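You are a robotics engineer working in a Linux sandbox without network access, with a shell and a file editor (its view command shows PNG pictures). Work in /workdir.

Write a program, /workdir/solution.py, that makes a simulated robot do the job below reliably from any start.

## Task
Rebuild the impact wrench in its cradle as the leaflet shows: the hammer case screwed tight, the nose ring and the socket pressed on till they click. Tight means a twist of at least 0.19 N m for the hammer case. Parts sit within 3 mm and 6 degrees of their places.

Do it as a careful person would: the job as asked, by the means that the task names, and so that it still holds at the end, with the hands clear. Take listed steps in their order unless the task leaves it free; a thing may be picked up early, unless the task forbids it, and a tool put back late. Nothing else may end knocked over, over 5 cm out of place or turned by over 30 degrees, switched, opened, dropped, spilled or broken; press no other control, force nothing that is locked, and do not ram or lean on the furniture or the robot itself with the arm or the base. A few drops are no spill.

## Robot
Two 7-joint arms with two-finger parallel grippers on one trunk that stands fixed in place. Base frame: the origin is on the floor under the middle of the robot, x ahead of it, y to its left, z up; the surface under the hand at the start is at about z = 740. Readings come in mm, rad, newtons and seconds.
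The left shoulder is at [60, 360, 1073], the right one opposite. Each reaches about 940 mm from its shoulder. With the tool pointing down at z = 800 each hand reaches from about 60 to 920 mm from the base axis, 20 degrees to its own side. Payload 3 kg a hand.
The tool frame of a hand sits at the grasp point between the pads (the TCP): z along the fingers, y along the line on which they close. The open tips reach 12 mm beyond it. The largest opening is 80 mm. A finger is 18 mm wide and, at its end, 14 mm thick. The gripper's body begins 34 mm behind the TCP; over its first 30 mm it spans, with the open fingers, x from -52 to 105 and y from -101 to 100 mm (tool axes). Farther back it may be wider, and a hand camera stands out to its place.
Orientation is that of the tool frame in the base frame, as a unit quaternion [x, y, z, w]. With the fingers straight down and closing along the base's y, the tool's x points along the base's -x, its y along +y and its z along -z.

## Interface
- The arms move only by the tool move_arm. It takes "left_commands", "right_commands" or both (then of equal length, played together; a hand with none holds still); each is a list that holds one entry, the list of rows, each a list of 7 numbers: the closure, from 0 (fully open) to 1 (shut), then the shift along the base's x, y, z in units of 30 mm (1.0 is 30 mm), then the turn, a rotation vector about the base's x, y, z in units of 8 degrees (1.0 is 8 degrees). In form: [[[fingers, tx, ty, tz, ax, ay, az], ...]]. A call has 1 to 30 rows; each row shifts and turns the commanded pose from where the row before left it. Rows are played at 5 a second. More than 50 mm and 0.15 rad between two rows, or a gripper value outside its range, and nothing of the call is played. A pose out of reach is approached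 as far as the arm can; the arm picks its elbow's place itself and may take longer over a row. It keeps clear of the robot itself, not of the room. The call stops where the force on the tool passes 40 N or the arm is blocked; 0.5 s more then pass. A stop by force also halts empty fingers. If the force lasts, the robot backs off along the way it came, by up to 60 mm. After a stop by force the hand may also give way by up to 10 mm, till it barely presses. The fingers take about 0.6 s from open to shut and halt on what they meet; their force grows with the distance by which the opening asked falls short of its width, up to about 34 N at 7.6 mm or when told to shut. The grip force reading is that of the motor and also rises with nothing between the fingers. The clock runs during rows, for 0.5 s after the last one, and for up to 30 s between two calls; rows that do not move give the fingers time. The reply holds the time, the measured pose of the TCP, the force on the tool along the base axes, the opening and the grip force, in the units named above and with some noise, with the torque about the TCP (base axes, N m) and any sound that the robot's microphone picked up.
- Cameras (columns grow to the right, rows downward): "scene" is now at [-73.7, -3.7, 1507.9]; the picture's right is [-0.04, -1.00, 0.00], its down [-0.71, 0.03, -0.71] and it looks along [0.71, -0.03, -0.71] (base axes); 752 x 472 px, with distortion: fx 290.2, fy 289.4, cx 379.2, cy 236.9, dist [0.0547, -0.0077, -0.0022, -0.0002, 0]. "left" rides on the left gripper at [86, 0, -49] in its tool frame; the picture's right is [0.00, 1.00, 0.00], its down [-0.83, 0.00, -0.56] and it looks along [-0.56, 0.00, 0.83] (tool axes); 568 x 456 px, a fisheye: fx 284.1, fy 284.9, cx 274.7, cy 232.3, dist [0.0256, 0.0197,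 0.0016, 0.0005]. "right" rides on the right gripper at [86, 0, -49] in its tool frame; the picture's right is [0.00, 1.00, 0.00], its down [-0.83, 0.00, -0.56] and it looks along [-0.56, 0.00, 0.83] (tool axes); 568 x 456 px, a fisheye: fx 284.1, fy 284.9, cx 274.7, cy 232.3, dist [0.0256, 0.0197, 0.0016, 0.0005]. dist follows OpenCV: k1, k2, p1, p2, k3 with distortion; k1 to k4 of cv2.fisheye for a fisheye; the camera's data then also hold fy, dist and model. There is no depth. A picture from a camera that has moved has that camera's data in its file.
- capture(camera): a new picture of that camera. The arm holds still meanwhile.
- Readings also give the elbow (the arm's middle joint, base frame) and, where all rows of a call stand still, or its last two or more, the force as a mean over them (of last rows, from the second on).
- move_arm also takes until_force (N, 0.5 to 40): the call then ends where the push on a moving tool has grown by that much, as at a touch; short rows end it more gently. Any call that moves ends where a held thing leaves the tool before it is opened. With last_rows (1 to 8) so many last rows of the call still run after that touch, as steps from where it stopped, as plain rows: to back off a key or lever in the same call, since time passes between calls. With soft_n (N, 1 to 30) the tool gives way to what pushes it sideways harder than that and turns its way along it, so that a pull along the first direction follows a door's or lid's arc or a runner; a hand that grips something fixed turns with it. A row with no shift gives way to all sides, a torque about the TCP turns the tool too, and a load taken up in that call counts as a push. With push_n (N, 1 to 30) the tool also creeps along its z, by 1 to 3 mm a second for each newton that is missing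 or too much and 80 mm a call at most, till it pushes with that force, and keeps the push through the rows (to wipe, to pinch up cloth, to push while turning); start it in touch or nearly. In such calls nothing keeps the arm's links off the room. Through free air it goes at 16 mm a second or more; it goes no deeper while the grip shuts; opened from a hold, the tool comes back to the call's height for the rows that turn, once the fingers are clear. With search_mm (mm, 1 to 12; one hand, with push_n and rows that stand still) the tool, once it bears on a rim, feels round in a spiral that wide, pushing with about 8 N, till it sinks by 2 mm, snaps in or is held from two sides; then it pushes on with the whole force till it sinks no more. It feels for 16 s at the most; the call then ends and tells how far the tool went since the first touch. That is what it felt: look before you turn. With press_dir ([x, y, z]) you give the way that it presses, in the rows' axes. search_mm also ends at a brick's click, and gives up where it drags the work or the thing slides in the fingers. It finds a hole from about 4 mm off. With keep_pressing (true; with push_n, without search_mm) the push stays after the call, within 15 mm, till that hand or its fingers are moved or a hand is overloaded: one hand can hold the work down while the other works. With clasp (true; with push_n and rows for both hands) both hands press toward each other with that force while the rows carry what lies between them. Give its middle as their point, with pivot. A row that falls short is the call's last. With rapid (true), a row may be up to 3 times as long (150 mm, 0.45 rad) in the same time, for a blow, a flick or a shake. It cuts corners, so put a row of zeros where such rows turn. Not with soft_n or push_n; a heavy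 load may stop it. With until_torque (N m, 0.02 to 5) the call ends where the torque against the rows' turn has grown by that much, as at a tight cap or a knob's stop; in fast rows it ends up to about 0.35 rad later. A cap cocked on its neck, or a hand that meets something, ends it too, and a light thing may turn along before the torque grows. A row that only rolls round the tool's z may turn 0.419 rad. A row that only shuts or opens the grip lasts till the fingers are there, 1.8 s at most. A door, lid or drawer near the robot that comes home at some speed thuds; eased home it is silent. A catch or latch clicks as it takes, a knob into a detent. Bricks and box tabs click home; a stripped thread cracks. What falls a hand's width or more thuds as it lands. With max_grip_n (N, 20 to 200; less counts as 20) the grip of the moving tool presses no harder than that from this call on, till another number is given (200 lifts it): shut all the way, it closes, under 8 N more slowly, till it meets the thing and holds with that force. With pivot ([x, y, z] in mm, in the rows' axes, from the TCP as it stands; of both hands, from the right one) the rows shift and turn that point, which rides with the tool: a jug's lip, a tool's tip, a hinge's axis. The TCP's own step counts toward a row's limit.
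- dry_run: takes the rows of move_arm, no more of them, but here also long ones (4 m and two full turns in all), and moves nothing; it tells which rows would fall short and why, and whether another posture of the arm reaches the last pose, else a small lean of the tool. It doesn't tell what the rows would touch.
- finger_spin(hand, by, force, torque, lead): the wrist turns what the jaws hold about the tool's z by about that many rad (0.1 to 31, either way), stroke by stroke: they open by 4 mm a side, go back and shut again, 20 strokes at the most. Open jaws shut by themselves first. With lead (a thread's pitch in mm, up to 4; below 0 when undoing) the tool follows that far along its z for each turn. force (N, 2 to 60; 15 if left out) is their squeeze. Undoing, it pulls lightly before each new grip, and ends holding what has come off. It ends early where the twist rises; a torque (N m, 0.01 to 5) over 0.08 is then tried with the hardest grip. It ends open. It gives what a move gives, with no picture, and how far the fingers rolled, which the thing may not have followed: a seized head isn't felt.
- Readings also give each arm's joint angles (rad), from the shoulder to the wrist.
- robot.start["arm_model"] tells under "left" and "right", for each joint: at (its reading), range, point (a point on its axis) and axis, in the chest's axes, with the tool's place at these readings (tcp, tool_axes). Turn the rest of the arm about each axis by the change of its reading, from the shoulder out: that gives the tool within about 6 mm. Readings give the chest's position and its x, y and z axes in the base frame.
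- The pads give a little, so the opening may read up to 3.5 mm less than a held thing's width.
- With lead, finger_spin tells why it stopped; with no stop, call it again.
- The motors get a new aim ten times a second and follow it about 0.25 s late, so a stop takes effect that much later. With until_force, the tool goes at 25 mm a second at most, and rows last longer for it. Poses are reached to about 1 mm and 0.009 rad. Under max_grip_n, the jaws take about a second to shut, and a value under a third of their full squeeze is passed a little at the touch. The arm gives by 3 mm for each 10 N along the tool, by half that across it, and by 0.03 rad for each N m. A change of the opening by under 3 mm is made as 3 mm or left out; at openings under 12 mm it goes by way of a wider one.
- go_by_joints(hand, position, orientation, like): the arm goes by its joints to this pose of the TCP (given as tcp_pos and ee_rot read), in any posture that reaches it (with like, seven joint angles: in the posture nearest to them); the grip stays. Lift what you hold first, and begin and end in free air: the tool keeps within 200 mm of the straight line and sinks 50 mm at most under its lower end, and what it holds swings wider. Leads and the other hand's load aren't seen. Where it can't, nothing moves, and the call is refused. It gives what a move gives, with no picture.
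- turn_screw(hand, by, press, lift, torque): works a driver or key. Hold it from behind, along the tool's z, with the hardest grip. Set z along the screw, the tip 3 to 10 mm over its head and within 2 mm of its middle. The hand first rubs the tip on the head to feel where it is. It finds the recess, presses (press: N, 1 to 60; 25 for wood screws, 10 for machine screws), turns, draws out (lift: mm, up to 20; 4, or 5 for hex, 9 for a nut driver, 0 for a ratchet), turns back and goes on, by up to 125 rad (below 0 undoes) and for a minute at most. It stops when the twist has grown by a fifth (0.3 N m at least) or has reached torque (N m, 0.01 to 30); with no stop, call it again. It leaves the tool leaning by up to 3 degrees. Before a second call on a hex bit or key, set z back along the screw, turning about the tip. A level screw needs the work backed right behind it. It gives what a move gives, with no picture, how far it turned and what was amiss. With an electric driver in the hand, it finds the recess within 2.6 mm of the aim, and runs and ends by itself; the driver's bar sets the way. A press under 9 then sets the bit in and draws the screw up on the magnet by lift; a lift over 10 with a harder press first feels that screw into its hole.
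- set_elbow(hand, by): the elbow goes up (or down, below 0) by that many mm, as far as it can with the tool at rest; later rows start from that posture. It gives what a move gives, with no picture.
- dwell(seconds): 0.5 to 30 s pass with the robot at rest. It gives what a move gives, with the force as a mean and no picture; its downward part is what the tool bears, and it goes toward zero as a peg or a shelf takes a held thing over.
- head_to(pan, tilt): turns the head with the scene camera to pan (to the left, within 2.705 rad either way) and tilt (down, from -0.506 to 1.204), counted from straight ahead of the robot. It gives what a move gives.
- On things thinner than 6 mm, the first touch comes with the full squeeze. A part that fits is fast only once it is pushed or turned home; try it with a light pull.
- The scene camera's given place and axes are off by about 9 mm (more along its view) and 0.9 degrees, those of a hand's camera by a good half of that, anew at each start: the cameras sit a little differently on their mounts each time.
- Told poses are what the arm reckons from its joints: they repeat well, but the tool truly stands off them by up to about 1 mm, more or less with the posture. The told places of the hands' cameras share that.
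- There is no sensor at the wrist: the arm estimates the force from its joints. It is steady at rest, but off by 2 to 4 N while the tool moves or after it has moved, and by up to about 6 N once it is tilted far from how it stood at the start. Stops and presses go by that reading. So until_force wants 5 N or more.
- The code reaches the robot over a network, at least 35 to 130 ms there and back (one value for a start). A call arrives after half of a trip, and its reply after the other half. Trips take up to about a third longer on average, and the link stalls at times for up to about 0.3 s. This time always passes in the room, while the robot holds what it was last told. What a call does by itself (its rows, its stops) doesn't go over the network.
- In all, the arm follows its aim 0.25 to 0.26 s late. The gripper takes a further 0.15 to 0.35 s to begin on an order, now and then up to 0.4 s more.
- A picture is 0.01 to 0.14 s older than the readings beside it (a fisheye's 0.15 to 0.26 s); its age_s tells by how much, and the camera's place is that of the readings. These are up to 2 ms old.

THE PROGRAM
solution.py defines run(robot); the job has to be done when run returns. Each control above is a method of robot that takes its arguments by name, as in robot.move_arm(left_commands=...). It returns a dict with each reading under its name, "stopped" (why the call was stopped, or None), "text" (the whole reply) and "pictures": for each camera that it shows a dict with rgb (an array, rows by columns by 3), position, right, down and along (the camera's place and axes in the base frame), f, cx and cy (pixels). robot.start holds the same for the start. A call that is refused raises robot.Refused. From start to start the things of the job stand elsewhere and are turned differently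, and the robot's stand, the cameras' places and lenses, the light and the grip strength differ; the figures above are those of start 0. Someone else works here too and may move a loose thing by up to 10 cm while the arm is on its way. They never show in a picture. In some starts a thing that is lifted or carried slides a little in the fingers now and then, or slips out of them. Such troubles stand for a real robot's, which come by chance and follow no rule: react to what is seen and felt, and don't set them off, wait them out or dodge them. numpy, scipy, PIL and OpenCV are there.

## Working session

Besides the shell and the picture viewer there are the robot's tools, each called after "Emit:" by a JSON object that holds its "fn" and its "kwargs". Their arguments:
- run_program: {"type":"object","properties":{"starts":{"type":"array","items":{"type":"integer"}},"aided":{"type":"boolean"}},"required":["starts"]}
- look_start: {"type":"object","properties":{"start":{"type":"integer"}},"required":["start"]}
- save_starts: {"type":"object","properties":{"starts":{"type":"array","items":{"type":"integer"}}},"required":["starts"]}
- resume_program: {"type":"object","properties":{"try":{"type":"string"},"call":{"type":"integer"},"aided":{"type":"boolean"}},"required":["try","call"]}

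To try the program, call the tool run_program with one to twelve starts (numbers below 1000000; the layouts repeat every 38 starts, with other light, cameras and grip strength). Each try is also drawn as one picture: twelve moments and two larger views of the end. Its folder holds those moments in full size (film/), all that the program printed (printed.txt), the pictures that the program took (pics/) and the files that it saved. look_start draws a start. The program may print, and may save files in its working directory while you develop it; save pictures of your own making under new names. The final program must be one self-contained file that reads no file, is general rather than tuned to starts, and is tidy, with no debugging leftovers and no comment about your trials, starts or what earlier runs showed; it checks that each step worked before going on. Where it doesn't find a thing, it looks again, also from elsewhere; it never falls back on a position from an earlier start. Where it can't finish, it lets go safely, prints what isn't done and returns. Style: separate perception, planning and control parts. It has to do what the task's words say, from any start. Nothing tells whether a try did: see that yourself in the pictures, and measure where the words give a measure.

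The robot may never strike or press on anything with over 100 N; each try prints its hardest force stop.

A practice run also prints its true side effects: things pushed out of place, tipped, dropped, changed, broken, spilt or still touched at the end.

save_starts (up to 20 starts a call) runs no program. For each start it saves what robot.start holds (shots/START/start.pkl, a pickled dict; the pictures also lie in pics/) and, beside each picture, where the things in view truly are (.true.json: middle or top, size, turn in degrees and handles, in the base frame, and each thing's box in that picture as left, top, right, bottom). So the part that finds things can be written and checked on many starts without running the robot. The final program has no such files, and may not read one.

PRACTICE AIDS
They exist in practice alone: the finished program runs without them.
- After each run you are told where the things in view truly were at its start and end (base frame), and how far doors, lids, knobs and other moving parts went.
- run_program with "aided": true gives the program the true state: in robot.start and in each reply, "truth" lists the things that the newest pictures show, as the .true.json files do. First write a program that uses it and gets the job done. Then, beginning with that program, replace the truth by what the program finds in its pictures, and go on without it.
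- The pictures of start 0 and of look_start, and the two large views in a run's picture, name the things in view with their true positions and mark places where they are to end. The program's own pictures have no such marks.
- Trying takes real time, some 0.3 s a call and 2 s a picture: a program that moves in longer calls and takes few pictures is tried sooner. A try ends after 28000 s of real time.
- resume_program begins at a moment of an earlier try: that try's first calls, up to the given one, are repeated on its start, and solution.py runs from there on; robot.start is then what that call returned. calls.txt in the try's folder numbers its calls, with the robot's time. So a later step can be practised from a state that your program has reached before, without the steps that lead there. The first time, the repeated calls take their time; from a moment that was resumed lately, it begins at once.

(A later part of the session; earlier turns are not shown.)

```bash
cd /workdir && sed -n 620,1180p solution.py
```

```text
        for c, r in [] if corners is None else corners[:, 0].astype(int):
            patch, wide = grey[r - half:r + half + 1, c - half:c + half + 1], half + span
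            for j, (other, other_good) in enumerate(flats):
                if j == i or not other_good[r, c]:
                    continue
                around = other[r - wide:r + wide + 1, c - wide:c + wide + 1]
                peak = sharp_peak(cv2.matchTemplate(around, patch, cv2.TM_CCOEFF_NORMED))
                if peak is not None:
                    here = np.array([box[0] + r, box[2] + c, height], float)
                    there = here + [*(peak - span), 0]
                    rays = unit(views[i].camera.local(here)), unit(views[j].camera.local(there))
                    matches.append((i, j, *rays[0], *rays[1]))
    return np.array(matches).reshape(-1, 8)


def sharp_peak(likeness):
    """The place of a high and pointed peak, finer than a pixel, or None."""
    a, b = np.unravel_index(likeness.argmax(), likeness.shape)
    if likeness[a, b] < 0.8 or min(a, b) == 0 or max(a, b) == len(likeness) - 1:
        return None
    n = likeness[a - 1:a + 2, b - 1:b + 2].astype(float)
    mixed = (n[2, 2] + n[0, 0] - n[0, 2] - n[2, 0]) / 4
    bend = -np.array([[n[0, 1] + n[2, 1] - 2 * n[1, 1], mixed], [mixed, n[1, 0] + n[1, 2] - 2 * n[1, 1]]])
    if np.linalg.eigvalsh(bend)[0] < 0.015:
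        return None
    fine = np.linalg.solve(bend, [(n[2, 1] - n[0, 1]) / 2, (n[1, 2] - n[1, 0]) / 2])
    return np.array([a, b]) + fine if np.abs(fine).max() <= 1 else None


def adjust_bundle(views, matches, mount, slack):
    """The mount, within slack (mm) of the given one, and the small errors of the told tool poses
    that make matching rays meet. Returns the mount, the cameras' poses and the marks' heights."""
    first, second = matches[:, 0].astype(int), matches[:, 1].astype(int)
    tools = np.array([v.tool.R for v in views]), np.array([v.tool.p for v in views])
    scale = np.r_[slack, [0.01] * 3, np.tile([0.3] * 3 + [0.0008] * 3, len(views))]

    def place(x):
        x = (x * scale).reshape(-1, 6)
        new = Pose(Rotation.from_rotvec(x[0, 3:]).as_matrix() @ mount.R, mount.p + x[0, :3])
        R = Rotation.from_rotvec(x[1:, 3:]).as_matrix() @ tools[0] @ new.R
        p = tools[1] + tools[0] @ new.p + x[1:, :3]
        a = np.einsum("nij,nj->ni", R[first], matches[:, 2:5])
        b = np.einsum("nij,nj->ni", R[second], matches[:, 5:8])
        base, normal = p[second] - p[first], np.cross(a, b)
        far = np.sum(np.cross(base, b) * normal, 1) / np.sum(normal ** 2, 1)
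        return new, R, p, np.sum(base * unit(normal), 1), p[first, 2] + a[:, 2] * far

    def errors(x):
        gap = place(x)[3] / 0.3
        return np.r_[gap / (1 + gap ** 2) ** 0.25, x]

    new, R, p, gap, heights = place(least_squares(errors, np.zeros(len(scale))).x)
    return new, [Pose(*pair) for pair in zip(R, p)], heights[np.abs(gap) < 0.5]


def pad_edges(opening):
    """Points and tangents on three edges of each finger pad, in the tool's frame."""
    rows = []
    for side in (-1, 1):
        rows += [(8.75, side * (opening / 2 + y), 9.7, 0, 1, 0) for y in np.arange(2.5, 8.6)]
        rows += [(-8.75, side * (opening / 2 + y), -5.4, 0, 1, 0) for y in np.arange(2.5, 6.6)]
        rows += [(8.75, side * (opening / 2 + 9.3), z, 0, 0, 1) for z in np.arange(-3.5, 8.6, 1.5)]
    return np.array(rows)[:, :3], np.array(rows)[:, 3:]


def seat_on_fingers(views, mount):
    """Shifts the mount until the fingers are where the pictures show them; also gives the score."""
    def measure(trial, reach):
        rows, gaps, clear = [], [], []
        for view in views:
            view.remount(trial)
            points, tangents = pad_edges(view.opening)
            points, pixels = view.tool(points), view.project(view.tool(points))
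            normals = unit(view.project(points + 0.1 * tangents @ view.tool.R.T) - pixels)[:, ::-1] * [1, -1]
            gap, strength = view.edge_offsets(pixels, normals, reach)
            rows.append(-pixel_rates(view, points, pixels, normals) @ view.tool.R)
            gaps.append(gap)
            clear.append(strength)
        return np.vstack(rows), np.concatenate(gaps), np.concatenate(clear)

    def score(trial, reach):
        _, gaps, clear = measure(trial, reach)
        return float(np.mean(clear * np.exp(-(gaps / (0.6 * reach)) ** 2)))

    mount = max((mount.shifted((0, 0, dz)) for dz in np.arange(-16, 16.1)), key=lambda m: score(m, 4))
    for reach in (6, 4, 3, 2, 2):
        rows, gaps, clear = measure(mount, reach)
        weighted = rows.T * clear / (1 + (gaps / (0.5 * reach)) ** 2) ** 2
        mount = mount.shifted(np.linalg.solve(weighted @ rows + np.eye(3), weighted @ gaps))
    return mount, score(mount, 1.5)


def calibrate(views, box, height):
    """Finds the camera's mount and the bench's height, and corrects the views. None if unsure."""
    matches = match_bench(views, box, height, 18)
    if len(matches) < 60:
        return None
    mount, _, _ = adjust_bundle(views, matches, NOMINAL_MOUNT, (6, 6, 0.1))
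    mount, _ = seat_on_fingers(views, mount)
    matches = match_bench(views, box, height, 7)
    if len(matches) < 60:
        return None
    mount, _, _ = adjust_bundle(views, matches, mount, (0.5, 0.5, 0.1))
    mount, score = seat_on_fingers(views, mount)
    _, cameras, heights = adjust_bundle(views, matches, mount, (0.01, 0.01, 0.01))
    for view, camera in zip(views, cameras):
        view.tool = camera @ mount.inv()
        view.remount(mount)
    levels = np.arange(height - 6, height + 6, 0.1)[:, None]
    votes = sum(np.exp(-((heights - levels - up) / 0.4) ** 2).sum(1) for up in (0, BOARD_THICKNESS))
    return (mount, float(levels[votes.argmax(), 0])) if score > 0.45 else None


# ======================================================================
# Perception: searching for a part
# ======================================================================

class Patch:
    """The edges that a view shows around a point, at 1 pixel a mm, sorted by their direction."""

    DIRECTIONS = 12

    def __init__(self, view, middle, half):
        ahead = unit(middle - view.eye)
        across = unit(np.cross(ahead, view.camera.R[:, 1]))
        self.frame = Pose(np.array([across, np.cross(ahead, across), ahead]).T, view.eye)
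        self.depth, self.half = np.linalg.norm(middle - view.eye), half
        u, v = np.meshgrid(*[np.arange(-half, half + 1.0)] * 2)
        pixels = view.project(self.frame(np.dstack([u, v, np.full(u.shape, self.depth)])))
        image = sample(view.smooth, pixels, cv2.INTER_CUBIC)
        dx, dy = (cv2.Sobel(image, -1, *order) / 8 for order in ((1, 0), (0, 1)))
        xx, xy, yy = (dx * dx).mean(-1), (dx * dy).mean(-1), (dy * dy).mean(-1)
        angle = 0.5 * np.arctan2(2 * xy, xx - yy)
        slope = np.sqrt(xx + yy)
        step, grid = np.dstack([np.cos(angle), np.sin(angle)]), np.dstack([u, v]) + half
        crest = (slope >= sample(slope, grid + step)) & (slope >= sample(slope, grid - step))
        contrast = slope / (image.mean(-1) + 25)
        clear = crest * view.framed(pixels) * contrast / (contrast + 0.05)
        layers = []
        for k in range(self.DIRECTIONS):
            layer = (255 * clear * np.cos(angle - k * np.pi / self.DIRECTIONS) ** 12).astype(np.uint8)
            layers.append(cv2.GaussianBlur(cv2.dilate(layer, np.ones((3, 3), np.uint8)), (0, 0), 1.1))
        self.layers = np.array(layers)

    def project(self, points):
        q = self.frame.local(points)
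        return q[..., :2] * self.depth / q[..., 2:] + self.half

    def votes(self, points, tangents, span):
        """How well (0 to 255) each set of edge points meets edges, for shifts of -span to span pixels in twos."""
        pixels = self.project(points)
        along = self.project(points + tangents) - pixels
        angle = np.arctan2(along[..., 0], -along[..., 1])
        layer = np.rint(angle * self.DIRECTIONS / np.pi).astype(int) % self.DIRECTIONS
        windows = sliding_window_view(self.layers, (2 * span + 1,) * 2, (1, 2))[..., ::2, ::2]
        corner = np.clip(np.rint(pixels).astype(int) - span, 0, windows.shape[1] - 1)
        sums = [windows[layer[lot], corner[lot, :, 1], corner[lot, :, 0]].sum(1, dtype=np.uint16)
                for lot in (slice(first, first + 64) for first in range(0, len(points), 64))]
        return np.concatenate(sums) // points.shape[1]


@lru_cache(maxsize=None)
def aspect(shape, slant, bearing, count=56):
    """Evenly spread edge points (from the middle) and tangents, as seen from one direction."""
    sight = turn(UP, bearing) @ turn((0, 1, 0), slant) @ UP
    points, tangents = shape.outline(shape.middle + 280 * sight, 0.8)
    seen_length = np.cumsum(np.linalg.norm(np.cross(tangents, sight), axis=1))
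    chosen = np.searchsorted(seen_length, (np.arange(count) + 0.5) / count * seen_length[-1])
    return np.array([points[chosen] - shape.middle, tangents[chosen]]) @ turn(UP, bearing)


@lru_cache(maxsize=None)
def attitudes(part, tumbled):
    """The ways in which a part may be turned at rest; a tumbled one may also be upside down."""
    shape = part.shape
    tilts = [0, 8, 15, 22, 29] + [tilt + more for tilt in part.lying_tilts for more in (-10, 0, 11)]
    if tumbled:
        tilts += [40, 52] + [tilt + more for tilt in part.lying_tilts for more in (-23, 23)]
        tilts += [180, 170, 160, 150] * (not part.two_way)
    spacing, found = np.clip(260 / shape.radius, 6, 12), []
    for tilt in tilts:
        rolls = np.arange(0, shape.period or 1, 20) if part is not ANVIL or not 60 < tilt < 120 else [0]
        ways = np.linspace(0, 360, max(1, round(360 * np.sin(np.radians(tilt)) / spacing)), endpoint=False)
        found += [turn(UP, way) @ turn((0, 1, 0), tilt) @ turn(UP, roll) for way in ways for roll in rolls]
    return np.array(found)


def rough_poses(views, shape, turns, middles, shifts, count=3):
    """The likeliest poses among the turns, each with its middle moved by one of the shifts.

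    The first three differ in their axes, further ones in their axes or their places.
    """
    axes, span = turns[:, :, 2], 2 * int(0.45 * np.linalg.norm(shifts, axis=1).max() + 1.5)
    half = int(1.1 * shape.radius + np.linalg.norm(middles - middles.mean(0), axis=1).max() / 2) + span + 6
    total = np.zeros((len(turns), len(shifts)), np.uint16)
    for view in views:
        patch = Patch(view, middles.mean(0), half)
        sight = unit(view.eye - middles)
        own = np.einsum("nij,ni->nj", turns, sight)
        slants = 6 * np.rint(np.degrees(np.arccos(own[:, 2])) / 6).astype(int)
        bearings = 10 * np.rint(np.degrees(np.arctan2(own[:, 1], own[:, 0])) / 10).astype(int) % (shape.period or 10)
        edges = np.array([aspect(shape, *key) for key in zip(slants.tolist(), bearings.tolist())])
        side = unit(np.cross(axes, sight))
        frames = np.stack([np.cross(side, axes), side, axes], 1)
        votes = patch.votes(edges[:, 0] @ frames + middles[:, None], edges[:, 1] @ frames, span)
        cell = np.clip(np.rint((patch.project(middles.mean(0) + shifts) - patch.half + span) / 2), 0, span).astype(int)
        total += votes[:, cell[:, 1], cell[:, 0]]
    best, fresh, found = total.max(1), np.ones(len(turns), bool), []
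    for rank in range(count):
        k = np.argmax(best * (fresh | (rank > 2)))
        shift, alike = shifts[total[k].argmax()], axes @ axes[k] > 0.97
        pose = Pose(turns[k], middles[k] + shift - turns[k] @ shape.middle)
        found.append(Fit(pose, best[k] / (255 * len(views) * shape.clarity)))
        total[np.ix_(alike, np.linalg.norm(shifts - shift, axis=1) < 4)] = 0
        best[alike], fresh[alike] = total[alike].max(1), False
    return found


def resting_poses(views, shape, turns, around, lows, reach, count=3):
    """Rough poses with the middle within reach (mm) of around and the lowest point at one of the lows."""
    drops = -((shape.skin - shape.middle) @ turns[:, 2].T).min(0)
    middles = np.c_[np.tile(around[:2], (len(turns), 1)), np.mean(lows) + drops]
    steps = np.arange(-reach, reach + 0.1, 1.5)
    shifts = np.stack(np.meshgrid(steps, steps, lows - np.mean(lows)), -1).reshape(-1, 3)
    return rough_poses(views, shape, turns, middles, shifts, count)


def tones(rgb):
    """Brightness, warmth and yellowness, each on a log scale."""
    r, g, b = np.moveaxis(np.log(np.maximum(rgb, 0) + 6), -1, 0)
    return np.stack([(r + g + b) / 3, r - b, g - (r + b) / 2], -1)


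def tone_match(views, part, pose, screens=()):
    """How well (0 to 1) the colour inside the part's outline suits the part."""
    shape, seen = part.shape, [np.zeros((0, 3))]
    middle, spread = pose(shape.middle), np.linspace(-1.3, 1.3, 32) * shape.radius
    for view in views:
        ahead = unit(middle - view.eye)
        across = unit(np.cross(ahead, view.camera.R[:, 1]))
        grid = spread[:, None, None] * across + spread[:, None] * np.cross(ahead, across)
        points = middle + ahead * shape.radius + grid.reshape(-1, 3)
        points = points[shape.hides(pose.local(points), pose.local(view.eye), -0.8) & view.shows(points)]
        if screens and len(points):
            along = points[:, None] + unit(view.eye - points)[:, None] * np.arange(2.2 * shape.radius, 0, -1.5)[:, None]
            inside = shape.distance(pose.local(along.reshape(-1, 3))).reshape(len(points), -1) < 0.5
            points = along[np.arange(len(points)), inside.argmax(1)]
            points = points[~screened(view, points, screens)]
        if len(points):
            seen.append(tones(sample(view.smooth, view.project(points)[None]))[0] - view.table_tone)
    seen = np.vstack(seen)
    if not len(seen):
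        return 0.0
    off = part.tone_gap(np.median(seen, 0), (0.5, 0.3, 0.12), 0.3)
    return float(np.exp(-0.5 * max(off - 1.3, 0) ** 2))


def credit(views, part, pose):
    """How believable (0 to 1) a pose is by the part's colour, its way up and its depth in the table."""
    sunk = TABLE - pose(part.shape.skin)[:, 2].min()
    upturned = pose.tilt > 130 and not part.two_way
    return tone_match(views, part, pose) * np.clip(1.5 - sunk / 4, 0, 1) * (0.85 if upturned else 1)


def apart(part, pose, solids):
    """How believable (0 to 1) a pose is by how much of the part would be inside these solids."""
    points = pose(part.shape.skin)
    inside = np.any([shape.distance(place.local(points)) < -1.5 for shape, place in solids], 0)
    return float(np.clip(2 - 10 * inside.mean(), 0.3, 1))


def best_views(views, point, size, count=5):
    """The nearest views that show all within size (mm) of the point."""
    around = point + size * np.array([[0, 0, 0], [1, 0, 0], [-1, 0, 0], [0, 1, 0], [0, -1, 0]])
    showing = [view for view in views if view.shows(around).all() and np.linalg.norm(view.eye - point) < 450]
    return sorted(showing, key=lambda view: np.linalg.norm(view.eye - point))[:count]


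def match_part(views, part, around, lows, tumbled, screens, count=3):
    """A few fits of a part whose middle is near around; their scores include the colour."""
    fits, reach = [], 12 if part.shape.radius < 40 else 21
    for rough in resting_poses(views, part.shape, attitudes(part, tumbled), around, lows, reach, count):
        if rough.score * tone_match(views, part, rough.pose) > 0.2:
            fit = fit_pose(views, part.shape, rough.pose, (3, 3, 3), (8, 8, 8), screens=screens,
                           reaches=(4, 3, 2, 1.5, 1.5), step=2.0)
            fits.append(Fit(fit.pose, fit.score * credit(views, part, fit.pose)))
    return fits


# ======================================================================
# Perception: the bench as a whole
# ======================================================================

@dataclass(eq=False)
class Thing:
    """A part and where it is. If it is held, then that is in the tool's frame, and width is the gap of the fingers."""
    part: Part
    pose: Pose
    score: float = 1.0
    width: float = None

    def __post_init__(self):
        self.width = self.width or self.part.waist[0]

    @property
    def middle(self):
        return self.pose(self.part.shape.middle)

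    @property
    def solid(self):
        return self.part.shape, self.pose

    @property
    def upturned(self):
        return Thing(self.part, self.pose @ Pose(turn((1, 0, 0), 180), self.part.shape.height * UP), self.score)

    def overlaps(self, other):
        inside = self.part.shape.distance(self.pose.local(other.pose(other.part.shape.skin))) < 1.0
        between = np.linalg.norm(self.middle - other.middle)
        return inside.mean() > 0.15 or between < 0.6 * max(self.part.shape.radius, other.part.shape.radius)


def red_middle(views):
    """Roughly the middle of the red wrench, or None."""
    middles = []
    for view in views:
        r, g, b = np.moveaxis(view.smooth + 4, -1, 0)
        rays = view.rays(np.argwhere((r > 2.1 * g) & (g < 1.13 * b) & (r > 45))[:, ::-1]) @ view.camera.R.T
        rays = rays[rays[:, 2] < -0.2]
        points = view.eye + rays * (TABLE + RIM_HEIGHT - view.eye[2]) / rays[:, 2:]
        points = points[np.linalg.norm(points[:, :2], axis=1) < 1100]
        if len(points) > 400:
            middles.append(np.median(points, 0))
    return np.mean(middles, 0) if middles else None


def find_housing(views, red):
    """The fit of the housing's bore; the cradle's long sides tell how it is turned."""
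    around = red - RED_FROM_BORE * level(0)
    near = best_views(views, around, 10)
    if len(near) < 2:
        return Fit(Pose(), 0.0)
    lows = TABLE + RIM_HEIGHT + HOUSING.skin[:, 2].min() + np.array([-1.0, 0.0, 1.0])
    rough = resting_poses(near, HOUSING, np.eye(3)[None], around, lows, 39, 1)[0]
    bore = fit_pose(near, HOUSING, rough.pose, (3, 3, 3), (0.01, 0.01, 0.01))
    plates = [fit_pose(near, BASE_PLATE, Pose(turn(UP, yaw), bore.pose.p), (0.1, 1, 0.3), (0.01, 0.01, 2),
                       reaches=(5, 3, 1.5), step=5) for yaw in range(-18, 19, 2)]
    return Fit(Pose(max(plates, key=lambda fit: fit.score).pose.R, bore.pose.p), bore.score)


class Chart:
    """The tones that several views show on a level plane, on a grid of 2 mm."""

    def __init__(self, views, box, height, screens=()):
        x, y = np.meshgrid(np.arange(box[0], box[1], 2.0), np.arange(box[2], box[3], 2.0), indexing="ij")
        self.points = np.dstack([x, y, np.full(x.shape, height)])
        layers = []
        for view in views:
            layer = tones(sample(view.smooth, view.project(self.points))) - view.table_tone
            seen = np.linalg.norm(self.points - view.eye, axis=-1) < 400
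            seen[seen] = view.shows(self.points[seen])
            seen[seen] = ~screened(view, self.points[seen], screens, 4)
            layer[~seen] = np.nan
            layers.append(layer)
        self.layers = np.array(layers)
        self.count = np.isfinite(self.layers[..., 0]).sum(0)
        self.tone = self.median(self.layers)

    def median(self, layers):
        """The median over the views that show a cell, 0 where none does."""
        index = (np.maximum(self.count - 1, 0) // 2).reshape(1, *self.count.shape, *[1] * (layers.ndim - 3))
        return np.nan_to_num(np.take_along_axis(np.sort(layers, 0), index, 0)[0])

    def at(self, image, points):
        """The values of a map on this grid at some points, 0 beyond its border."""
        return sample(np.pad(image.astype(np.float32), 1), (points[..., 1::-1] - self.points[0, 0, 1::-1]) / 2 + 1)

    def under(self, shape, pose, margin):
        """The cells that a solid covers."""
        cells = np.rint((pose(shape.fine_skin)[:, :2] - self.points[0, 0, :2]) / 2).astype(int)
        cells = cells[((cells >= 0) & (cells < self.count.shape)).all(1)]
        cover = np.zeros(self.count.shape, np.uint8)
        cover[cells[:, 0], cells[:, 1]] = 1
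        return cv2.dilate(cover, disc(margin / 2)) > 0

    def table_tone(self):
        """The commonest tone, which is the table's."""
        seen = self.tone[self.count > 1]
        return np.median(seen[seen[:, 0] < np.percentile(seen[:, 0], 75)], 0)


TONE_SPREAD = np.array([0.3, 0.13, 0.06])


def half_chart(views, housing, side):
    """A chart of one half of the bench, at about the height of its board."""
    x, y, _ = housing.p
    return Chart(views, (x - 180, x + 335, *sorted(y + SIDES[side] * np.array([20, 560]))), TABLE + 6)


def find_board(views, chart, shape):
    """The fit of a parts board, which is paler and warmer than the table."""
    pale = (chart.tone[..., 0] > 0.22) & (chart.tone[..., 1] > 0.08)
    cover = cv2.blur(pale.astype(np.float32), (105, 125), borderType=cv2.BORDER_CONSTANT)
    middle = chart.points[np.unravel_index(cover.argmax(), cover.shape)]
    starts = [Pose(turn(UP, yaw), (*middle[:2], TABLE)) for yaw in (-10, -5, 0, 5, 10)]
    return max((fit_pose(views, shape, start, (20, 20, 0.1), (0.01, 0.01, 5), reaches=(12, 9, 6, 3, 1.5), step=8)
                for start in starts), key=lambda fit: fit.score)


def find_leaflet(charts, housing):
    """The pose of the leaflet's stand, from the line where the table's tone gives way to paper."""
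    def foot(x, yaw):
        line = np.array([x, housing.p[1], TABLE]) + np.arange(-400, 400, 4)[:, None] * level(yaw + 90)
        beside = line + np.array([3, 6, 9, -3, -6, -9])[:, None, None] * level(yaw)
        steps = sum(chart.at(paper, beside) for chart, paper in zip(charts, papers))
        contrast = np.convolve(np.sum(steps[:3] - steps[3:], 0) - 1, np.ones(LEAFLET_WIDTH // 4), "same")
        return Fit(Pose(turn(UP, yaw) @ turn((0, 1, 0), -LEAFLET_SLOPE), line[50 + contrast[50:-50].argmax()]),
                   contrast[50:-50].max())

    papers = [(chart.tone[..., 0] > 0.25) & (chart.tone[..., 1] < 0.08) for chart in charts]
    feet = [foot(housing.p[0] + x, yaw) for x, yaw in product(range(200, 340, 3), range(-24, 25, 2))]
    return max(feet, key=lambda fit: fit.score).pose


def oddness(chart, grounds, solids):
    """For each cell, how unlike the bare table, board or cradle it looks; 0 under the known solids."""
    covered = np.any([chart.under(*solid, 7) for solid in solids], 0)
    off = np.linalg.norm(chart.layers / TONE_SPREAD, axis=-1)
    for ground in grounds:
        on = chart.under(*ground, 0)
        if np.sum(on & ~covered & (chart.count > 1)) > 200:
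            tone = np.median(chart.tone[on & ~covered & (chart.count > 1)], 0)
            own, on = np.linalg.norm((chart.layers - tone) / TONE_SPREAD, axis=-1), on.astype(np.uint8)
            off = np.where(cv2.erode(on, disc(2)), own, np.where(cv2.dilate(on, disc(2)), np.minimum(off, own), off))
    glitter = chart.median(np.abs(chart.layers[..., 0] - chart.tone[..., 0])) / 0.2
    return (np.clip(chart.median(off) + glitter - 1.0, 0, 2.5) * (chart.count > 1) * ~covered).astype(np.float32)


def find_parts(views, chart, odd, wanted, tumbled, wrench):
    """The wanted parts at the odd places of the chart. Shiny ones may not show their own colours there."""
    def coloured(part):
        return np.minimum(odd, 1) * (part.tone_gap(chart.tone, (0.6, 0.35, 0.14)) < 1.6)

    def stark(_):
        return np.clip(odd - 1.2, 0, 1)

    def doubtful():
        return Counter(wanted) - Counter(thing.part for thing in choose_things(guesses, wanted) if thing.score > 0.42)

    guesses = []
    for likeness in (coloured, stark):
        weights, left = {part: likeness(part) for part in doubtful()}, odd.copy()
        for thing in choose_things(guesses, wanted):
            left[chart.under(*thing.solid, 8) & (thing.score > 0.42)] = 0
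        for _ in range(45):
            blurred = cv2.GaussianBlur(left, (0, 0), 2.5)
            if blurred.max() < 0.3 or not doubtful():
                break
            spot, here = chart.points[np.unravel_index(blurred.argmax(), blurred.shape)], []
            for part, weight in weights.items():
                around = gather(chart.points, weight * (left > 0), spot, part.shape.radius)
                here += [] if around is None else guess_part(views, part, around, tumbled, wrench)
            guesses += here
            left[np.linalg.norm(chart.points - spot, axis=-1) < 14] = 0
            best = max(here, key=lambda thing: thing.score, default=None)
            if best and best.score > 0.38:
                left[chart.under(*best.solid, 8 + 0.2 * best.part.shape.height)] = 0
    return choose_things(guesses, wanted)


def guess_part(views, part, around, tumbled, wrench):
    """A list of the best fit, if there is one, of a part that lies around a point beside the wrench (solids)."""
    near, lows = best_views(views, around, 0.5 * part.shape.radius), TABLE + np.arange(0, 19, 1.5)
    fits = match_part(near, part, around, lows, tumbled, wrench) if len(near) > 1 else []
    things = [Thing(part, fit.pose, fit.score * apart(part, fit.pose, wrench)) for fit in fits]
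    return [thing for thing in sorted(things, key=lambda thing: thing.score)[-1:]
            if np.linalg.norm((thing.middle - wrench[0][1].p)[:2]) > 35]


def gather(points, weights, spot, radius):
    """The middle of the weights near the spot, or None if they are too few for a thing of this size."""
    for size in (1.7, 1.25, 1.1):
        near = weights * (np.linalg.norm(points - spot, axis=-1) < size * radius)
        if 4 * near.sum() < 0.2 * radius ** 2:
            return None
        spot = np.tensordot(near, points, 2) / near.sum()
    return spot


def choose_things(guesses, wanted):
    """The best guesses that do not overlap, no more of a kind than are wanted."""
    chosen = []
    for guess in sorted(guesses, key=lambda thing: -thing.score):
        room = wanted.count(guess.part) - sum(thing.part is guess.part for thing in chosen)
        if guess.score > 0.28 and room > 0 and not any(guess.overlaps(thing) for thing in chosen):
            chosen.append(guess)
    return chosen


# ======================================================================
# Perception: close looks
# ======================================================================

class Group:
    """The edges of several solids that some views can show, as one shape."""

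    def __init__(self, solids, views):
        self.middle, self.clarity = solids[0][1].p, 1.0
        self.eyes = np.array([view.eye for view in views])
        self.edges = [np.vstack(list(self._open_edges(solids, eye))) for eye in self.eyes]

    @staticmethod
    def _open_edges(solids, eye):
        for shape, pose in solids:
            points, tangents = shape.outline(pose.local(eye), 1.5)
            points, seen = pose(points), np.ones(len(points), bool)
            for other, place in solids:
                if place is not pose:
                    seen &= ~other.hides(place.local(points), place.local(eye), 0.3)
            yield np.c_[points, tangents @ pose.R.T][seen]

    def outline(self, eye, step):
        return np.hsplit(self.edges[np.linalg.norm(self.eyes - eye, axis=1).argmin()], 2)


def register(view, solids, screens):
    """Shifts a view so that it shows the solids where they are known to be."""
    group = Group(solids, [view])
    fit = fit_pose([view], group, Pose(), (2, 2, 0.15), (0.001,) * 3, swing(UP, group.middle - view.eye), screens,
                   reaches=(4, 3, 2, 1.5))
    view.shift(-fit.pose.p)
    return fit.score


def slide_of(views, solids, screens):
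    """How far some solids have slid on the table; not at all, unless the views plainly show them elsewhere."""
    def attempt(x, y):
        return fit_pose(views, group, Pose().shifted((x, y, 0)), (4, 4, 0.1), (0.001,) * 3, screens=screens)

    group = Group(solids, views)
    if views and attempt(0, 0).score < 0.26:
        best = max((attempt(x, y) for x, y in product(range(-36, 37, 4), repeat=2)), key=lambda fit: fit.score)
        if best.score > 0.36:
            return best.pose.p * (1, 1, 0)
    return np.zeros(3)


def refit(views, thing, screens, shift=(3, 3, 3), twist=(8, 8, 8)):
    """The thing as new views show it near where it was."""
    fit = fit_pose(views, thing.part.shape, thing.pose, shift, twist, screens=screens)
    return Thing(thing.part, fit.pose, fit.score)


def outline_score(views, thing, screens):
    """The share of a thing's edges that the views show, where edges that fall together count once."""
    shape, seen, total = thing.part.shape, 0.0, 1e-6
    for view in views:
        points, pixels, normals = visible_edges(view, shape, thing.pose, 1.0, screens)
        if len(points):
            gaps, clear = view.edge_offsets(pixels, normals, 1.5)
```

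```bash
cd /workdir && sed -n 1180,1720p solution.py
```

```text
            gaps, clear = view.edge_offsets(pixels, normals, 1.5)
            weights = 1 / np.exp(-cdist(pixels, pixels, "sqeuclidean") / 4).sum(1)
            seen, total = seen + weights @ (clear * np.exp(-(gaps / 0.9) ** 2)), total + weights.sum()
    return seen / total / shape.clarity


def support(thing, solids):
    """How believable (0 to 1) a pose is by the gaps between the thing's two halves and what they could rest on."""
    points = thing.pose(thing.part.shape.skin)
    gaps = np.min([points[:, 2] - TABLE] + [shape.distance(pose.local(points)) for shape, pose in solids], 0)
    along = (points - thing.middle) @ level(heading(thing.pose.axis))
    return float(np.clip(1.1 - max(gaps[along > -3].min(), gaps[along < 3].min()) / 15, 0.8, 1))


def recognise(views, thing, least_rise, most_rise, screens):
    """The thing as close views show it, however it is turned; what stands nearly upright stands flat."""
    if not views:
        return Thing(thing.part, thing.pose, 0.0)
    part = thing.part
    lows = thing.pose(part.shape.skin)[:, 2].min() + np.arange(least_rise, most_rise, 1.5)
    fits = sorted(match_part(views, part, thing.middle, lows, True, screens, 20), key=lambda fit: -fit.score)
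    guesses = [refit(views, Thing(part, start.pose), screens) for start in [thing] + fits[:5]]
    guesses += [refit(views, guess.upturned, screens) for guess in guesses if guess.pose.tilt > 130]
    for guess in guesses:
        guess.score = min(guess.score, outline_score(views, guess, screens) + 0.05)
        guess.score *= credit(views, part, guess.pose) * support(guess, screens) * apart(part, guess.pose, screens)
    best = max(guesses, key=lambda guess: guess.score)
    vertical = UP * np.sign(best.pose.axis[2])
    if angle_between(best.pose.axis, vertical) < 1.5 + 30 / part.shape.radius:
        flat = Thing(part, best.pose.turned(swing(best.pose.axis, vertical), best.middle))
        return Thing(part, refit(views, flat, screens, twist=(0.01, 0.01, 8)).pose, best.score)
    return best


def fit_seated(views, part, home, screens):
    """A part as the views show it at its home, where shade may change its colour."""
    seen = refit(views, Thing(part, home), screens, (part.play, part.play, 0.5), (0.5, 0.5, 3))
    return Thing(part, seen.pose, seen.score * tone_match(views, part, seen.pose, screens) ** 0.4)


def find_on_work(views, part, home, screens):
    """A part as close views show it at its home or askew above it."""
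    seated, askew = fit_seated(views, part, home, screens), recognise(views, Thing(part, home), 0, 30, screens)
    return askew if askew.score > seated.score + 0.08 else seated


def is_home(thing, home):
    """Whether a thing sits well within what is asked."""
    part, off = thing.part, thing.middle - home(thing.part.shape.middle)
    tilt = min(thing.pose.tilt, 180 - thing.pose.tilt) if part.two_way else thing.pose.tilt
    turned = part.yaw is not None and abs(wrap(thing.pose.yaw - home.yaw, part.shape.period)) > 5
    return bool(np.linalg.norm(off[:2]) < 1.9 + part.play and abs(off[2]) < 2.5 and tilt < 4.5 and not turned)


def fit_held(views, part, held, screens):
    """A part in the first view's fingers, which centre it between them but may let it slide and swing."""
    def attempt(start, give):
        shift, twist = give * np.array([0.2, 0.08, 0.15]), (0.3, 0.5 * give, 1.5)
        fit = fit_pose(views, part.shape, start, shift, twist, tool.R, screens)
        gripped = pad_contact(part, fit.pose.inv() @ tool, 11) > 0
        return Thing(part, fit.pose, fit.score * gripped * tone_match(views, part, fit.pose, screens))

    def way(thing):
        return np.linalg.norm(thing.pose(part.shape.coarse_skin) - firm.pose(part.shape.coarse_skin), axis=1).max()

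    def close_score(thing):
        fixed = (0.1, 0.1, 0.1)
        return fit_pose(views[:1], part.shape, thing.pose, fixed, fixed, screens=screens, reaches=(1.5,)).score

    def merit(thing):
        return thing.score - min(0.02 * way(thing), 0.08) - 0.04 * max(thing.middle[2] - firm.middle[2], 0)

    tool = views[0].tool
    firm = attempt(tool @ held, 1)
    swung = [tool @ held.turned(turn((0, 1, 0), angle), np.zeros(3)).shifted((0, 0, 8)) for angle in range(-48, 49, 6)]
    slides = np.array([(x, 0, z) for x, z in product(np.arange(-12, 12.1, 1.5), repeat=2)]) @ tool.R.T
    rough = rough_poses(views, part.shape, np.array([pose.R for pose in swung]),
                        np.array([pose(part.shape.middle) for pose in swung]), slides)
    near = [firm.pose.shifted(tool.R @ (x, 0, z)) for x, z in ((0, 0), (2, 0), (-2, 0), (0, 2), (0, -2))]
    guesses = [firm] + [attempt(start, 4) for start in near + [fit.pose for fit in rough]]
    hanging = [attempt(tool @ held.turned(turn((0, 1, 0), angle), np.zeros(3)), 4) for angle in range(-25, 26, 5)]
    guesses += [guess for guess in hanging if way(guess) > 6]
    steady = [guess for guess in guesses if way(guess) < 2.5]
    close_bar, bar = max(map(close_score, steady)) + 0.04, max(guess.score for guess in steady) + 0.2
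    return max((guess for guess in guesses if guess in steady or guess.score > bar or close_score(guess) > close_bar),
               key=merit)


def fit_square(views, anvil, screens):
    """The anvil, turned and shifted as its square drive shows."""
    starts = [Thing(ANVIL, anvil.pose @ Pose(turn(UP, yaw))) for yaw in range(-40, 41, 10)]
    guesses = [refit(views, start, screens, (0.7, 0.7, 0.3), (0.1, 0.1, 6)) for start in starts]
    return max(guesses, key=lambda guess: guess.score)


def brightness(view, points):
    """The brightness, on a log scale, at a 2-D array of points."""
    return tones(sample(view.smooth, view.project(points), cv2.INTER_CUBIC))[..., 0]


def groove_strength(views, pose):
    """How strongly the socket's side is ringed where the groove near its drive end would be."""
    outward = np.array([level(angle) for angle in range(0, 360, 3)])
    points, ridges = pose(13.4 * outward[:, None] + np.arange(4.5, 15.6, 0.5)[:, None] * UP), [0.0]
    for view in views:
        shade = cv2.blur(brightness(view, points), (1, 5))
        ridge = (shade - cv2.blur(shade, (9, 1)))[:, 7:-7]
        facing = np.sum(outward @ pose.R.T * unit(view.eye - points[:, 11]), 1) > 0.35
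        ridges += list(np.minimum(ridge.std(1), 0.15)[facing & view.shows(points[:, 11])])
    return np.mean(ridges)


def drive_end_first(views, socket):
    """The socket with its axis starting from the drive end."""
    return max(socket, socket.upturned, key=lambda way: groove_strength(views, way.pose))


def square_turn(views, socket):
    """The turn (degrees) of the dark square hole in the socket's underside, and how clear it is (0 to 1)."""
    pose, angles = refit(views, socket, (), (1, 1, 1), (0.1, 0.1, 0.1)).pose, np.radians(np.arange(0, 360, 3))
    circle = np.c_[np.cos(angles), np.sin(angles), 0 * angles]
    points = pose(np.arange(6.5, 8.6, 0.25)[:, None, None] * circle)
    shade = np.mean([sample(view.smooth, view.project(points)).mean((0, 2)) for view in views], 0)
    wave = np.mean(shade * np.exp(4j * angles))
    return np.degrees(np.angle(wave)) / 4, 2 * abs(wave) ** 2 / (shade.var() + 1e-6)


class Bench:
    """What is known: the housing, the fixed things, the loose parts and those built in so far."""

    def __init__(self, housing, boards, leaflet):
        self.housing, self.boards, self.leaflet = housing, boards, leaflet
        self.wall_y = housing.p[1] - WALL_FROM_BORE
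        self.loose, self.stack, self.barred = [], [], []
        self.bare = {}

    @property
    def fixtures(self):
        return [(HOUSING, self.housing), (HANDLE, self.housing), (LEAFLET, self.leaflet)]

    @property
    def grounds(self):
        """What parts may lie on, besides the table."""
        return [(BOARDS[side], pose) for side, pose in self.boards.items()] + [(BASE_PLATE, self.housing)]

    @cached_property
    def ground(self):
        return Relief(self.grounds + self.fixtures, self.wall_y)

    @property
    def work(self):
        """The housing and all that is in it."""
        return [(HOUSING, self.housing)] + [thing.solid for thing in self.stack]

    def relief(self, more=(), but=None):
        solids = [thing.solid for thing in self.loose + self.stack if thing is not but] + list(more)
        return Relief(solids, self.wall_y, self.ground, self.barred)

    def screens(self, thing):
        """The solids that may hide a thing."""
        near = [other.solid for other in self.loose + self.stack
                if other is not thing and np.linalg.norm((other.middle - thing.middle)[:2]) < 130]
        return near + self.grounds + self.fixtures[:2]

    def neighbours(self, thing):
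        """The loose things that may keep the fingers from a thing, the nearest first."""
        gaps = {other: other.part.shape.distance(other.pose.local(thing.pose(thing.part.shape.skin))).min()
                for other in self.loose if other is not thing}
        return [other for other in sorted(gaps, key=gaps.get) if gaps[other] < 50]

    def on_work(self, thing):
        return np.linalg.norm((thing.middle - self.housing.p)[:2]) < 35

    def built_in(self, thing):
        """Whether a thing that was taken for a loose one is really a like one that is built in."""
        return any(other.part is thing.part and np.linalg.norm(other.middle - thing.middle) < 8 for other in self.stack)

    def side_of(self, point):
        return "left" if point[1] > self.housing.p[1] else "right"

    def area(self, side):
        """The box (x from, x to, y from, y to) in which an arm looks for parts."""
        x, y = self.housing.p[:2]
        return (x - 190, x + 330, *sorted([y - 20 * SIDES[side], y + 620 * SIDES[side]]))

    @property
    def next_part(self):
        return STEPS[len(self.stack)]

    @property
    def missing(self):
        """The parts that are neither built in nor known to lie somewhere."""
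        return list((Counter(STEPS[len(self.stack):]) - Counter(thing.part for thing in self.loose)).elements())

    def add(self, thing, home, fast):
        """Counts a thing as built in if it is fast and at home, else as loose. Tells which."""
        done = fast and is_home(thing, home)
        (self.stack if done else self.loose).append(thing)
        return done

    def follow_work(self, views, screens):
        """Corrects the place of the wrench if its cradle has been pushed."""
        slide = slide_of(views, self.work, screens)
        if slide.any():
            self.housing = self.housing.shifted(slide)
            for thing in self.stack:
                thing.pose = thing.pose.shifted(slide)
            vars(self).pop("ground", None)

    def follow_carrier(self, views, planet):
        """Corrects the pose of the carrier, which may have given way to a planet, and of those that it bears."""
        carrier = self.latest(CARRIER.name)
        seen = refit(views, carrier, self.screens(carrier) + [planet.solid], (1, 1, 0.1), (0.1, 0.1, 2))
        motion = seen.pose @ carrier.pose.inv()
        for thing in self.stack[self.stack.index(carrier):] if seen.score > 0.42 else ():
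            thing.pose = motion @ thing.pose

    def verify_stack(self, views):
        """Takes the tallest part, and those after it, off the stack if it no longer stands there."""
        if views and self.stack and not self.latest(CASE.name):
            tallest = max(self.stack, key=lambda thing: thing.pose.p[2] + thing.part.shape.height)
            others = [(HOUSING, self.housing)] + [thing.solid for thing in self.stack if thing is not tallest]
            if refit(views, tallest, others, (0.5, 0.5, 0.5), (0.5, 0.5, 3)).score < 0.25:
                del self.stack[self.stack.index(tallest):]

    def explore(self, side, views, wanted, tumbled):
        """Adds those of the wanted parts that the views show to the loose ones, and notes the bare places."""
        def odd():
            return oddness(chart, self.grounds, self.fixtures + [thing.solid for thing in self.loose + self.stack])

        chart = Chart(views, self.area(side), TABLE + 13, self.work + self.fixtures[1:])
        self.loose += find_parts(views, chart, odd(), wanted, tumbled, self.work + self.fixtures[1:2])
        self.bare[side] = chart.points, (cv2.GaussianBlur(odd(), (0, 0), 2.5) < 0.5) & (chart.count > 1)

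    def review(self, side, views):
        """Finds the board anew, forgets the things that are gone from their places and searches for what is missing."""
        board = find_board(views, half_chart(views, self.housing, side), BOARDS[side])
        if board.score > 0.3:
            self.boards[side] = board.pose
            vars(self).pop("ground", None)
        for thing in list(self.loose):
            near = best_views(views, thing.middle, 0.5 * thing.part.shape.radius)
            if len(near) > 1 and self.side_of(thing.middle) == side:
                self.loose.remove(thing)
                seen = refit(near, thing, ())
                still_there = seen.score * tone_match(near, seen.part, seen.pose) > max(0.36, 0.6 * thing.score)
                if still_there and seen.part in self.missing:
                    self.loose.append(seen)
        self.explore(side, views, self.missing, True)

    def waiting_places(self, arm, thing, relief):
        """Lists of poses in which a part could be put down, the better ones first."""
        shape = thing.part.shape
        for tilt in thing.part.rests + (thing.pose.tilt,):
            radius = shape.radius if tilt else np.linalg.norm(shape.skin[:, :2], axis=1).max()
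            for spot in free_spots(arm, *self.bare[arm.side], relief, radius):
                yield rests(arm, thing, spot, tilt)

    def latest(self, name):
        return next((thing for thing in reversed(self.stack) if thing.part.name == name), None)

    def entry(self, part, home):
        """How far above its home a part is just clear of the work."""
        return max(0.0, -self.relief().gap(home(part.shape.skin), 3))

    def homes(self, part):
        """The poses in which a part is in its place, one for each way that it may be turned."""
        mate = self.latest(part.mate)
        middle = mate.pose(mate.part.shape.height * UP) if mate else self.housing.p
        yaw = self.housing.yaw + (part.yaw or 0)
        if part is PLANET:
            taken = [thing.middle for thing in self.stack if thing.part is PLANET]
            pins = [mate.pose((*pin, mate.part.shape.height)) for pin in PINS]
            middle = max((pin for pin in pins if all(np.linalg.norm((pin - p)[:2]) > 8 for p in taken)),
                         key=lambda pin: pin @ level(yaw))
        elif part in (CAM_SHAFT, SOCKET):
            yaw = mate.pose.yaw
        place = (*middle[:2], self.housing.p[2] + part.seat)
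        period = {SOCKET: 90, PLANET: 5}.get(part, part.shape.period or 15)
        return [Pose(turn(UP, yaw + more), place) for more in range(0, 360, period)]


# ======================================================================
# Planning: free room and the arms' postures
# ======================================================================

HOVER = 50.0
WRIST = 207.0


def tool_axes(yaw=0.0, lean=0.0):
    """The tool pointing down, then leaning its tip away from the camera's side, then turned."""
    return turn(UP, yaw) @ turn((0, 1, 0), -lean) @ np.diag([-1.0, 1.0, -1.0])


def camera_at(point, yaw=0.0, lean=0.0):
    """The tool's pose that puts its camera at a point."""
    R = tool_axes(yaw, lean)
    return Pose(R, point - R @ NOMINAL_MOUNT.p)


def lean_of(tool):
    return angle_between(tool.axis, -UP)


class Relief:
    """What is in an arm's way: the heights of all things on a grid of 1 mm, the wall, and poses that have failed."""

    CORNER, SIZE = np.array([200, -900]), np.array([1000, 1800])

    def __init__(self, solids, wall_y, base=None, barred=()):
        self.wall_y, self.barred = wall_y, barred
        self.top = np.full(self.SIZE, TABLE, np.float32) if base is None else base.top.copy()
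        for shape, pose in solids:
            points = pose(shape.fine_skin)
            np.maximum.at(self.top, self._cells(points), points[:, 2].astype(np.float32))
        self._widened = {}

    def _cells(self, points):
        return tuple(np.clip(np.rint(points[:, :2] - self.CORNER).astype(int), 0, self.SIZE - 1).T)

    def heights(self, points, margin):
        """The top of whatever is within margin (sideways) of each point."""
        if margin not in self._widened:
            self._widened[margin] = cv2.dilate(self.top, disc(margin))
        return self._widened[margin][self._cells(points)]

    def gap(self, points, margin):
        """How far the points may sink before one is within margin of something."""
        return float(np.min(points[:, 2] - self.heights(points, margin)))

    def hand_gap(self, tool, opening, margin=2):
        """How far the hand may sink; the body keeps more distance than the fingers."""
        return min(self.gap(tool(fingers(opening).skin), margin), self.gap(tool(PALM.coarse_skin), margin + 5) - 3)

    def at_wall(self, tool, opening):
        """Whether the fingers, the hand's body or the wrist would come too near the wall."""
        parts = ((fingers(opening).coarse_skin, 5), (PALM.coarse_skin, 10), ([(0, 0, -WRIST)], 65))
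        return any(tool(points)[:, 1].min() - margin < self.wall_y for points, margin in parts)

    def bars(self, tool):
        """Whether a pose is like one that has failed, at or a little before that one."""
        return any(np.trace(tool.R.T @ other.R) > 2.88 and np.linalg.norm((tool.p - other.p)[:2])
                   < 15 + 50 * np.linalg.norm(tool.axis[:2]) for other in self.barred)

    def raised(self, tool, clearance=14):
        """The pose, lifted until the open hand is well clear."""
        return tool.shifted(max(0.0, clearance - self.hand_gap(tool, 80, 14)) * UP)


class Linkage:
    """An arm's joints, after the robot's own model of them. A posture is a row of seven angles."""

    # The underside of a ball that is as thick as the links.
    BELLY = 55 * np.array([-UP] + [share * level(a) - drop * UP for share, drop in ((0.8, 0.6), (1, 0))
                                   for a in range(0, 360, 45)])

    def __init__(self, side, model, chest):
        self.side, self.outward = side, np.array([0.0, SIDES[side], 0.0])
        self.rest, self.limits, self.axes = (np.array(model[key]) for key in ("at", "range", "axis"))
        self.points = np.add(model["point"], chest)
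        self.rest_tool = Pose(np.array(model["tool_axes"]).T, np.add(model["tcp"], chest))
        self.shoulder = self.points[0]

    def wrist_turn(self, tool):
        """The tool's yaw, counted on from the middle of the wrist's range, and how far it is from there."""
        middle = heading(tool.p - 150 * tool.axis - self.shoulder) - 45 * SIDES[self.side]
        yaw = heading(-(swing(tool.axis, -UP) @ tool.R)[:, 0])
        return middle + wrap(yaw - middle), abs(wrap(yaw - middle))

    def may_reach(self, tool):
        """A quick guess whether the arm is long enough and the wrist turns far enough."""
        wrist = tool.p - WRIST * tool.axis - self.shoulder
        along = wrist @ tool.axis
        stretch = np.hypot(along, np.linalg.norm(wrist - along * tool.axis) - 88)
        return 260 < stretch < 717 and self.wrist_turn(tool)[1] < 160

    def frames(self, postures):
        """For each posture: the tool's axes and place, and a point and the direction of each joint's axis."""
        R, shift, points, axes = np.tile(np.eye(3), (len(postures), 1, 1)), 0, [], []
        for point, axis, angles in zip(self.points, self.axes, (postures - self.rest).T):
            points.append(R @ point + shift)
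            axes.append(R @ axis)
            R = R @ Rotation.from_rotvec(np.outer(angles, axis)).as_matrix()
            shift = points[-1] - R @ point
        return R @ self.rest_tool.R, R @ self.rest_tool.p + shift, np.array(points), np.array(axes)

    def solve(self, postures, tool, rounds=4, roll=1.0):
        """The postures, brought to a pose by the least turning, as the arm does it; and which of them got there."""
        ease = np.r_[np.ones(6), roll]
        for _ in range(rounds):
            R, p, points, axes = self.frames(postures)
            miss = np.c_[(tool.p - p) / 300, Rotation.from_matrix(tool.R @ R.transpose(0, 2, 1)).as_rotvec()]
            rates = np.dstack([np.cross(axes, p - points) / 300, axes]).transpose(1, 0, 2) * ease[:, None]
            damped = rates.transpose(0, 2, 1) @ rates + 1e-3 * np.eye(6)
            step = (rates @ np.linalg.solve(damped, miss[..., None]))[..., 0]
            postures = postures + ease * step / np.maximum(1, np.linalg.norm(step, axis=1) / 0.5)[:, None]
        return postures, np.linalg.norm(miss, axis=1) < 0.01

    def follow(self, posture, path):
        """The postures that the arm takes by itself along a path of poses."""
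        postures = [posture[None]]
        for pose in path:
            postures.append(self.solve(postures[-1], pose)[0])
        return np.vstack(postures[1:])

    def strain(self, postures, relief):
        """How awkward each posture is; infinite at a joint's end, or with a link too near a thing or the wall."""
        R, p, points, axes = self.frames(postures)
        elbow, wrist = points[3], points[4]
        forearm = ((0, 0), (0, 75), (95, 0), (95, 75), (190, 35), (290, 0))
        middles = np.array([p - WRIST * R[..., 2], elbow + 55 * axes[3], elbow - 55 * axes[3]]
                           + [wrist + SIDES[self.side] * (back * axes[4] - bulge * axes[5]) for back, bulge in forearm])
        links = (middles[:, :, None] + self.BELLY).transpose(1, 0, 2, 3).reshape(len(p), -1, 3)
        gap = (links[..., 2] - relief.heights(links.reshape(-1, 3), 16).reshape(len(p), -1)).min(1)
        to_wall = np.minimum(links[..., 1].min(1), p[:, 1] + (R[:, 1] @ PALM.coarse_skin.T).min(1)) - relief.wall_y
        room = np.minimum(postures - self.limits[:, 0], self.limits[:, 1] - postures)
        straightness = np.maximum(1.15 - postures[:, 3], 0)
        elbow_up = elbow[:, 2] > self.shoulder[2] - 220 * straightness
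        usable = (gap > 12) & (to_wall > 10) & (room.min(1) > 0.12) & (straightness < 0.63) & elbow_up
        cost = (4 * np.maximum(0.45 - room, 0).sum(1) + 2.5 * axes[3][:, 2] ** 2 + (postures[:, 4] / 3) ** 2
                + np.maximum(50 - to_wall, 0) / 15 + 10 * np.maximum(straightness - 0.3, 0))
        return np.where(usable, cost, np.inf)

    def best_posture(self, tool, relief, near=None):
        """The least awkward posture for a pose and for drawing back from it, rather one close to near; its strain."""
        azimuth = np.radians(heading(tool.p - 150 * tool.axis - self.shoulder)) * self.axes[0, 2]
        wrists = ((0, 0.9), (0, -0.2), (1.2, 0.8), (-1.2, 0.8), (2.2, 0.5), (-2.2, 0.5))
        seeds = np.array([(azimuth - 0.55 * swivel, 0.7, swivel, 1.7, *wrist, -0.8)
                          for swivel, wrist in product((0, 0.6, -0.6, 1.2, -1.2), wrists)])
        postures, met = self.solve(seeds, tool, 12, roll=10)
        middle = self.limits.mean(1)
        postures = middle + np.radians(wrap(np.degrees(postures - middle)))
        drawn_back = self.solve(postures, tool.shifted(-HOVER * tool.axis), 3)[0]
        strain = np.where(met, self.strain(np.r_[postures, drawn_back], relief).reshape(2, -1).max(0), np.inf)
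        best = np.argmin(strain + (0 if near is None else 0.1 * np.linalg.norm(postures - near, axis=1)))
        return postures[best], strain[best]


@dataclass
class Route:
    """Poses to go through in straight lines; after the first, a swing by the joints through (pose, posture) stops."""
    path: list
    stops: list = ()


def straight_route(arm, goal, relief):
    """A route in straight lines on which the hand and its load pass over everything."""
    start, riders = arm.aim, arm.riders
    first, last = (arm.wrist_turn(tool)[0] for tool in (start, goal))
    count = 1 + int(max(np.linalg.norm((goal.p - start.p)[:2]) / 24, abs(last - first) / 7.5,
                        angle_between(start.axis, goal.axis) / 6))
    poses = []
    for share in np.linspace(0, 1, count + 1):
        lean = swing(-UP, unit(start.axis + share * (goal.axis - start.axis)))
        poses.append(Pose(lean @ tool_axes(first + share * (last - first)), start.p + share * (goal.p - start.p)))
    heights = np.array([pose.p[2] + max(0.0, arm.clearance - relief.gap(pose(riders), 16)) for pose in poses])
    heights = np.minimum(np.maximum.accumulate(heights), np.maximum.accumulate(heights[::-1])[::-1])
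    return Route([Pose(pose.R, (*pose.p[:2], z)) for pose, z in zip(poses, heights)] + [goal])


def joint_route(arm, goal, posture, relief):
    """The lowest route that rises, swings into the posture by the joints and sinks; or None."""
    riders = arm.riders
    for rises in sorted(product((0, 25, 55, 90, 130, 180), repeat=2), key=sum):
        tops = [end.shifted(rise * UP) for end, rise in zip((arm.aim, goal), rises)]
        first, last = (arm.follow(angles, [top] * 2)[-1] for angles, top in zip((arm.posture, posture), tops))
        between = np.linspace(first, last, 1 + 18 * (1 + int(np.abs(last - first).max() / 1.2)))
        R, p, _, _ = arm.frames(between)
        points = (riders @ R.transpose(0, 2, 1) + p[:, None]).reshape(-1, 3)
        if relief.gap(points, 16) > arm.clearance + 6 and stays_usable(arm.strain(between, relief)):
            stops = [(Pose(R[k], p[k]), between[k]) for k in range(18, len(between) - 1, 18)]
            return Route([tops[0], goal], stops + [(tops[1], last)])
    return None


def stays_usable(strains):
    """Whether a row of postures, which may begin with unusable ones, soon is usable and stays so."""
    usable = np.isfinite(strains)
    return usable[min(usable.argmax(), len(usable) // 3):].all()


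def plan_route(arm, goal, final, relief):
    """A route to goal that leaves the arm in a good posture for going on to final; None if there is none."""
    posture, least = arm.best_posture(final, relief, arm.posture)
    straight = straight_route(arm, goal, relief)
    strains = arm.strain(arm.follow(arm.posture, straight.path + [final]), relief)
    straight = straight if stays_usable(strains) else None
    if straight and strains[-1] < least + 0.6 or np.isinf(least):
        return straight
    return joint_route(arm, goal, posture, relief) or straight


# ======================================================================
# Planning: grasps and places
# ======================================================================

# The angles between the tool and a part's axis at which the part may be taken.
SLANTS = [0] + [sign * angle for angle in (10, 20, 30, 38, 45, 52, 60) for sign in (1, -1)]
WIDE_SLANTS = [0] + [sign * angle for angle in (20, 45, 60, 75, 90, 105, 120, 135) for sign in (1, -1)]
# How far from their middle the pads may take a part; more where there is less room.
PAD_OFFSETS = (0.0, 4.0, 6.5)


@dataclass
class Option:
    """A pose of the tool and what speaks against it."""
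    tool: Pose
    cost: float


def easiest(arm, options, relief, to_beat=np.inf):
    """The cheapest option once the arm's strain is added to its cost, or None."""
    best = None
    for option in sorted(options, key=lambda option: option.cost)[:16]:
        if option.cost < to_beat:
            option.cost += arm.best_posture(option.tool, relief)[1]
        if option.cost < to_beat:
            best, to_beat = option, option.cost
    return best


@dataclass
class Grasp(Option):
    """Where the tool goes to take a thing, how that then is in the tool's frame, and the opening."""
    thing: Thing
    load: Thing
    opening: float


def pad_contact(part, tool, half_width=9):
    """The length of the part's waist that lies between the pads, with the tool in the part's frame."""
    _, low, high = part.waist
    points = tool.local(np.arange(low + 0.25, high, 0.5)[:, None] * UP)
    return 0.5 * np.sum((np.abs(points[:, 0]) < half_width) & (points[:, 2] > -7) & (points[:, 2] < FINGERTIP - 1))


def fouls(load):
    """Whether the hand would touch a load anywhere but with its pads."""
    shape, pose = load.solid
    return (shape.distance(pose.local(fingers(load.width + 2).skin)).min() < 0.3
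```

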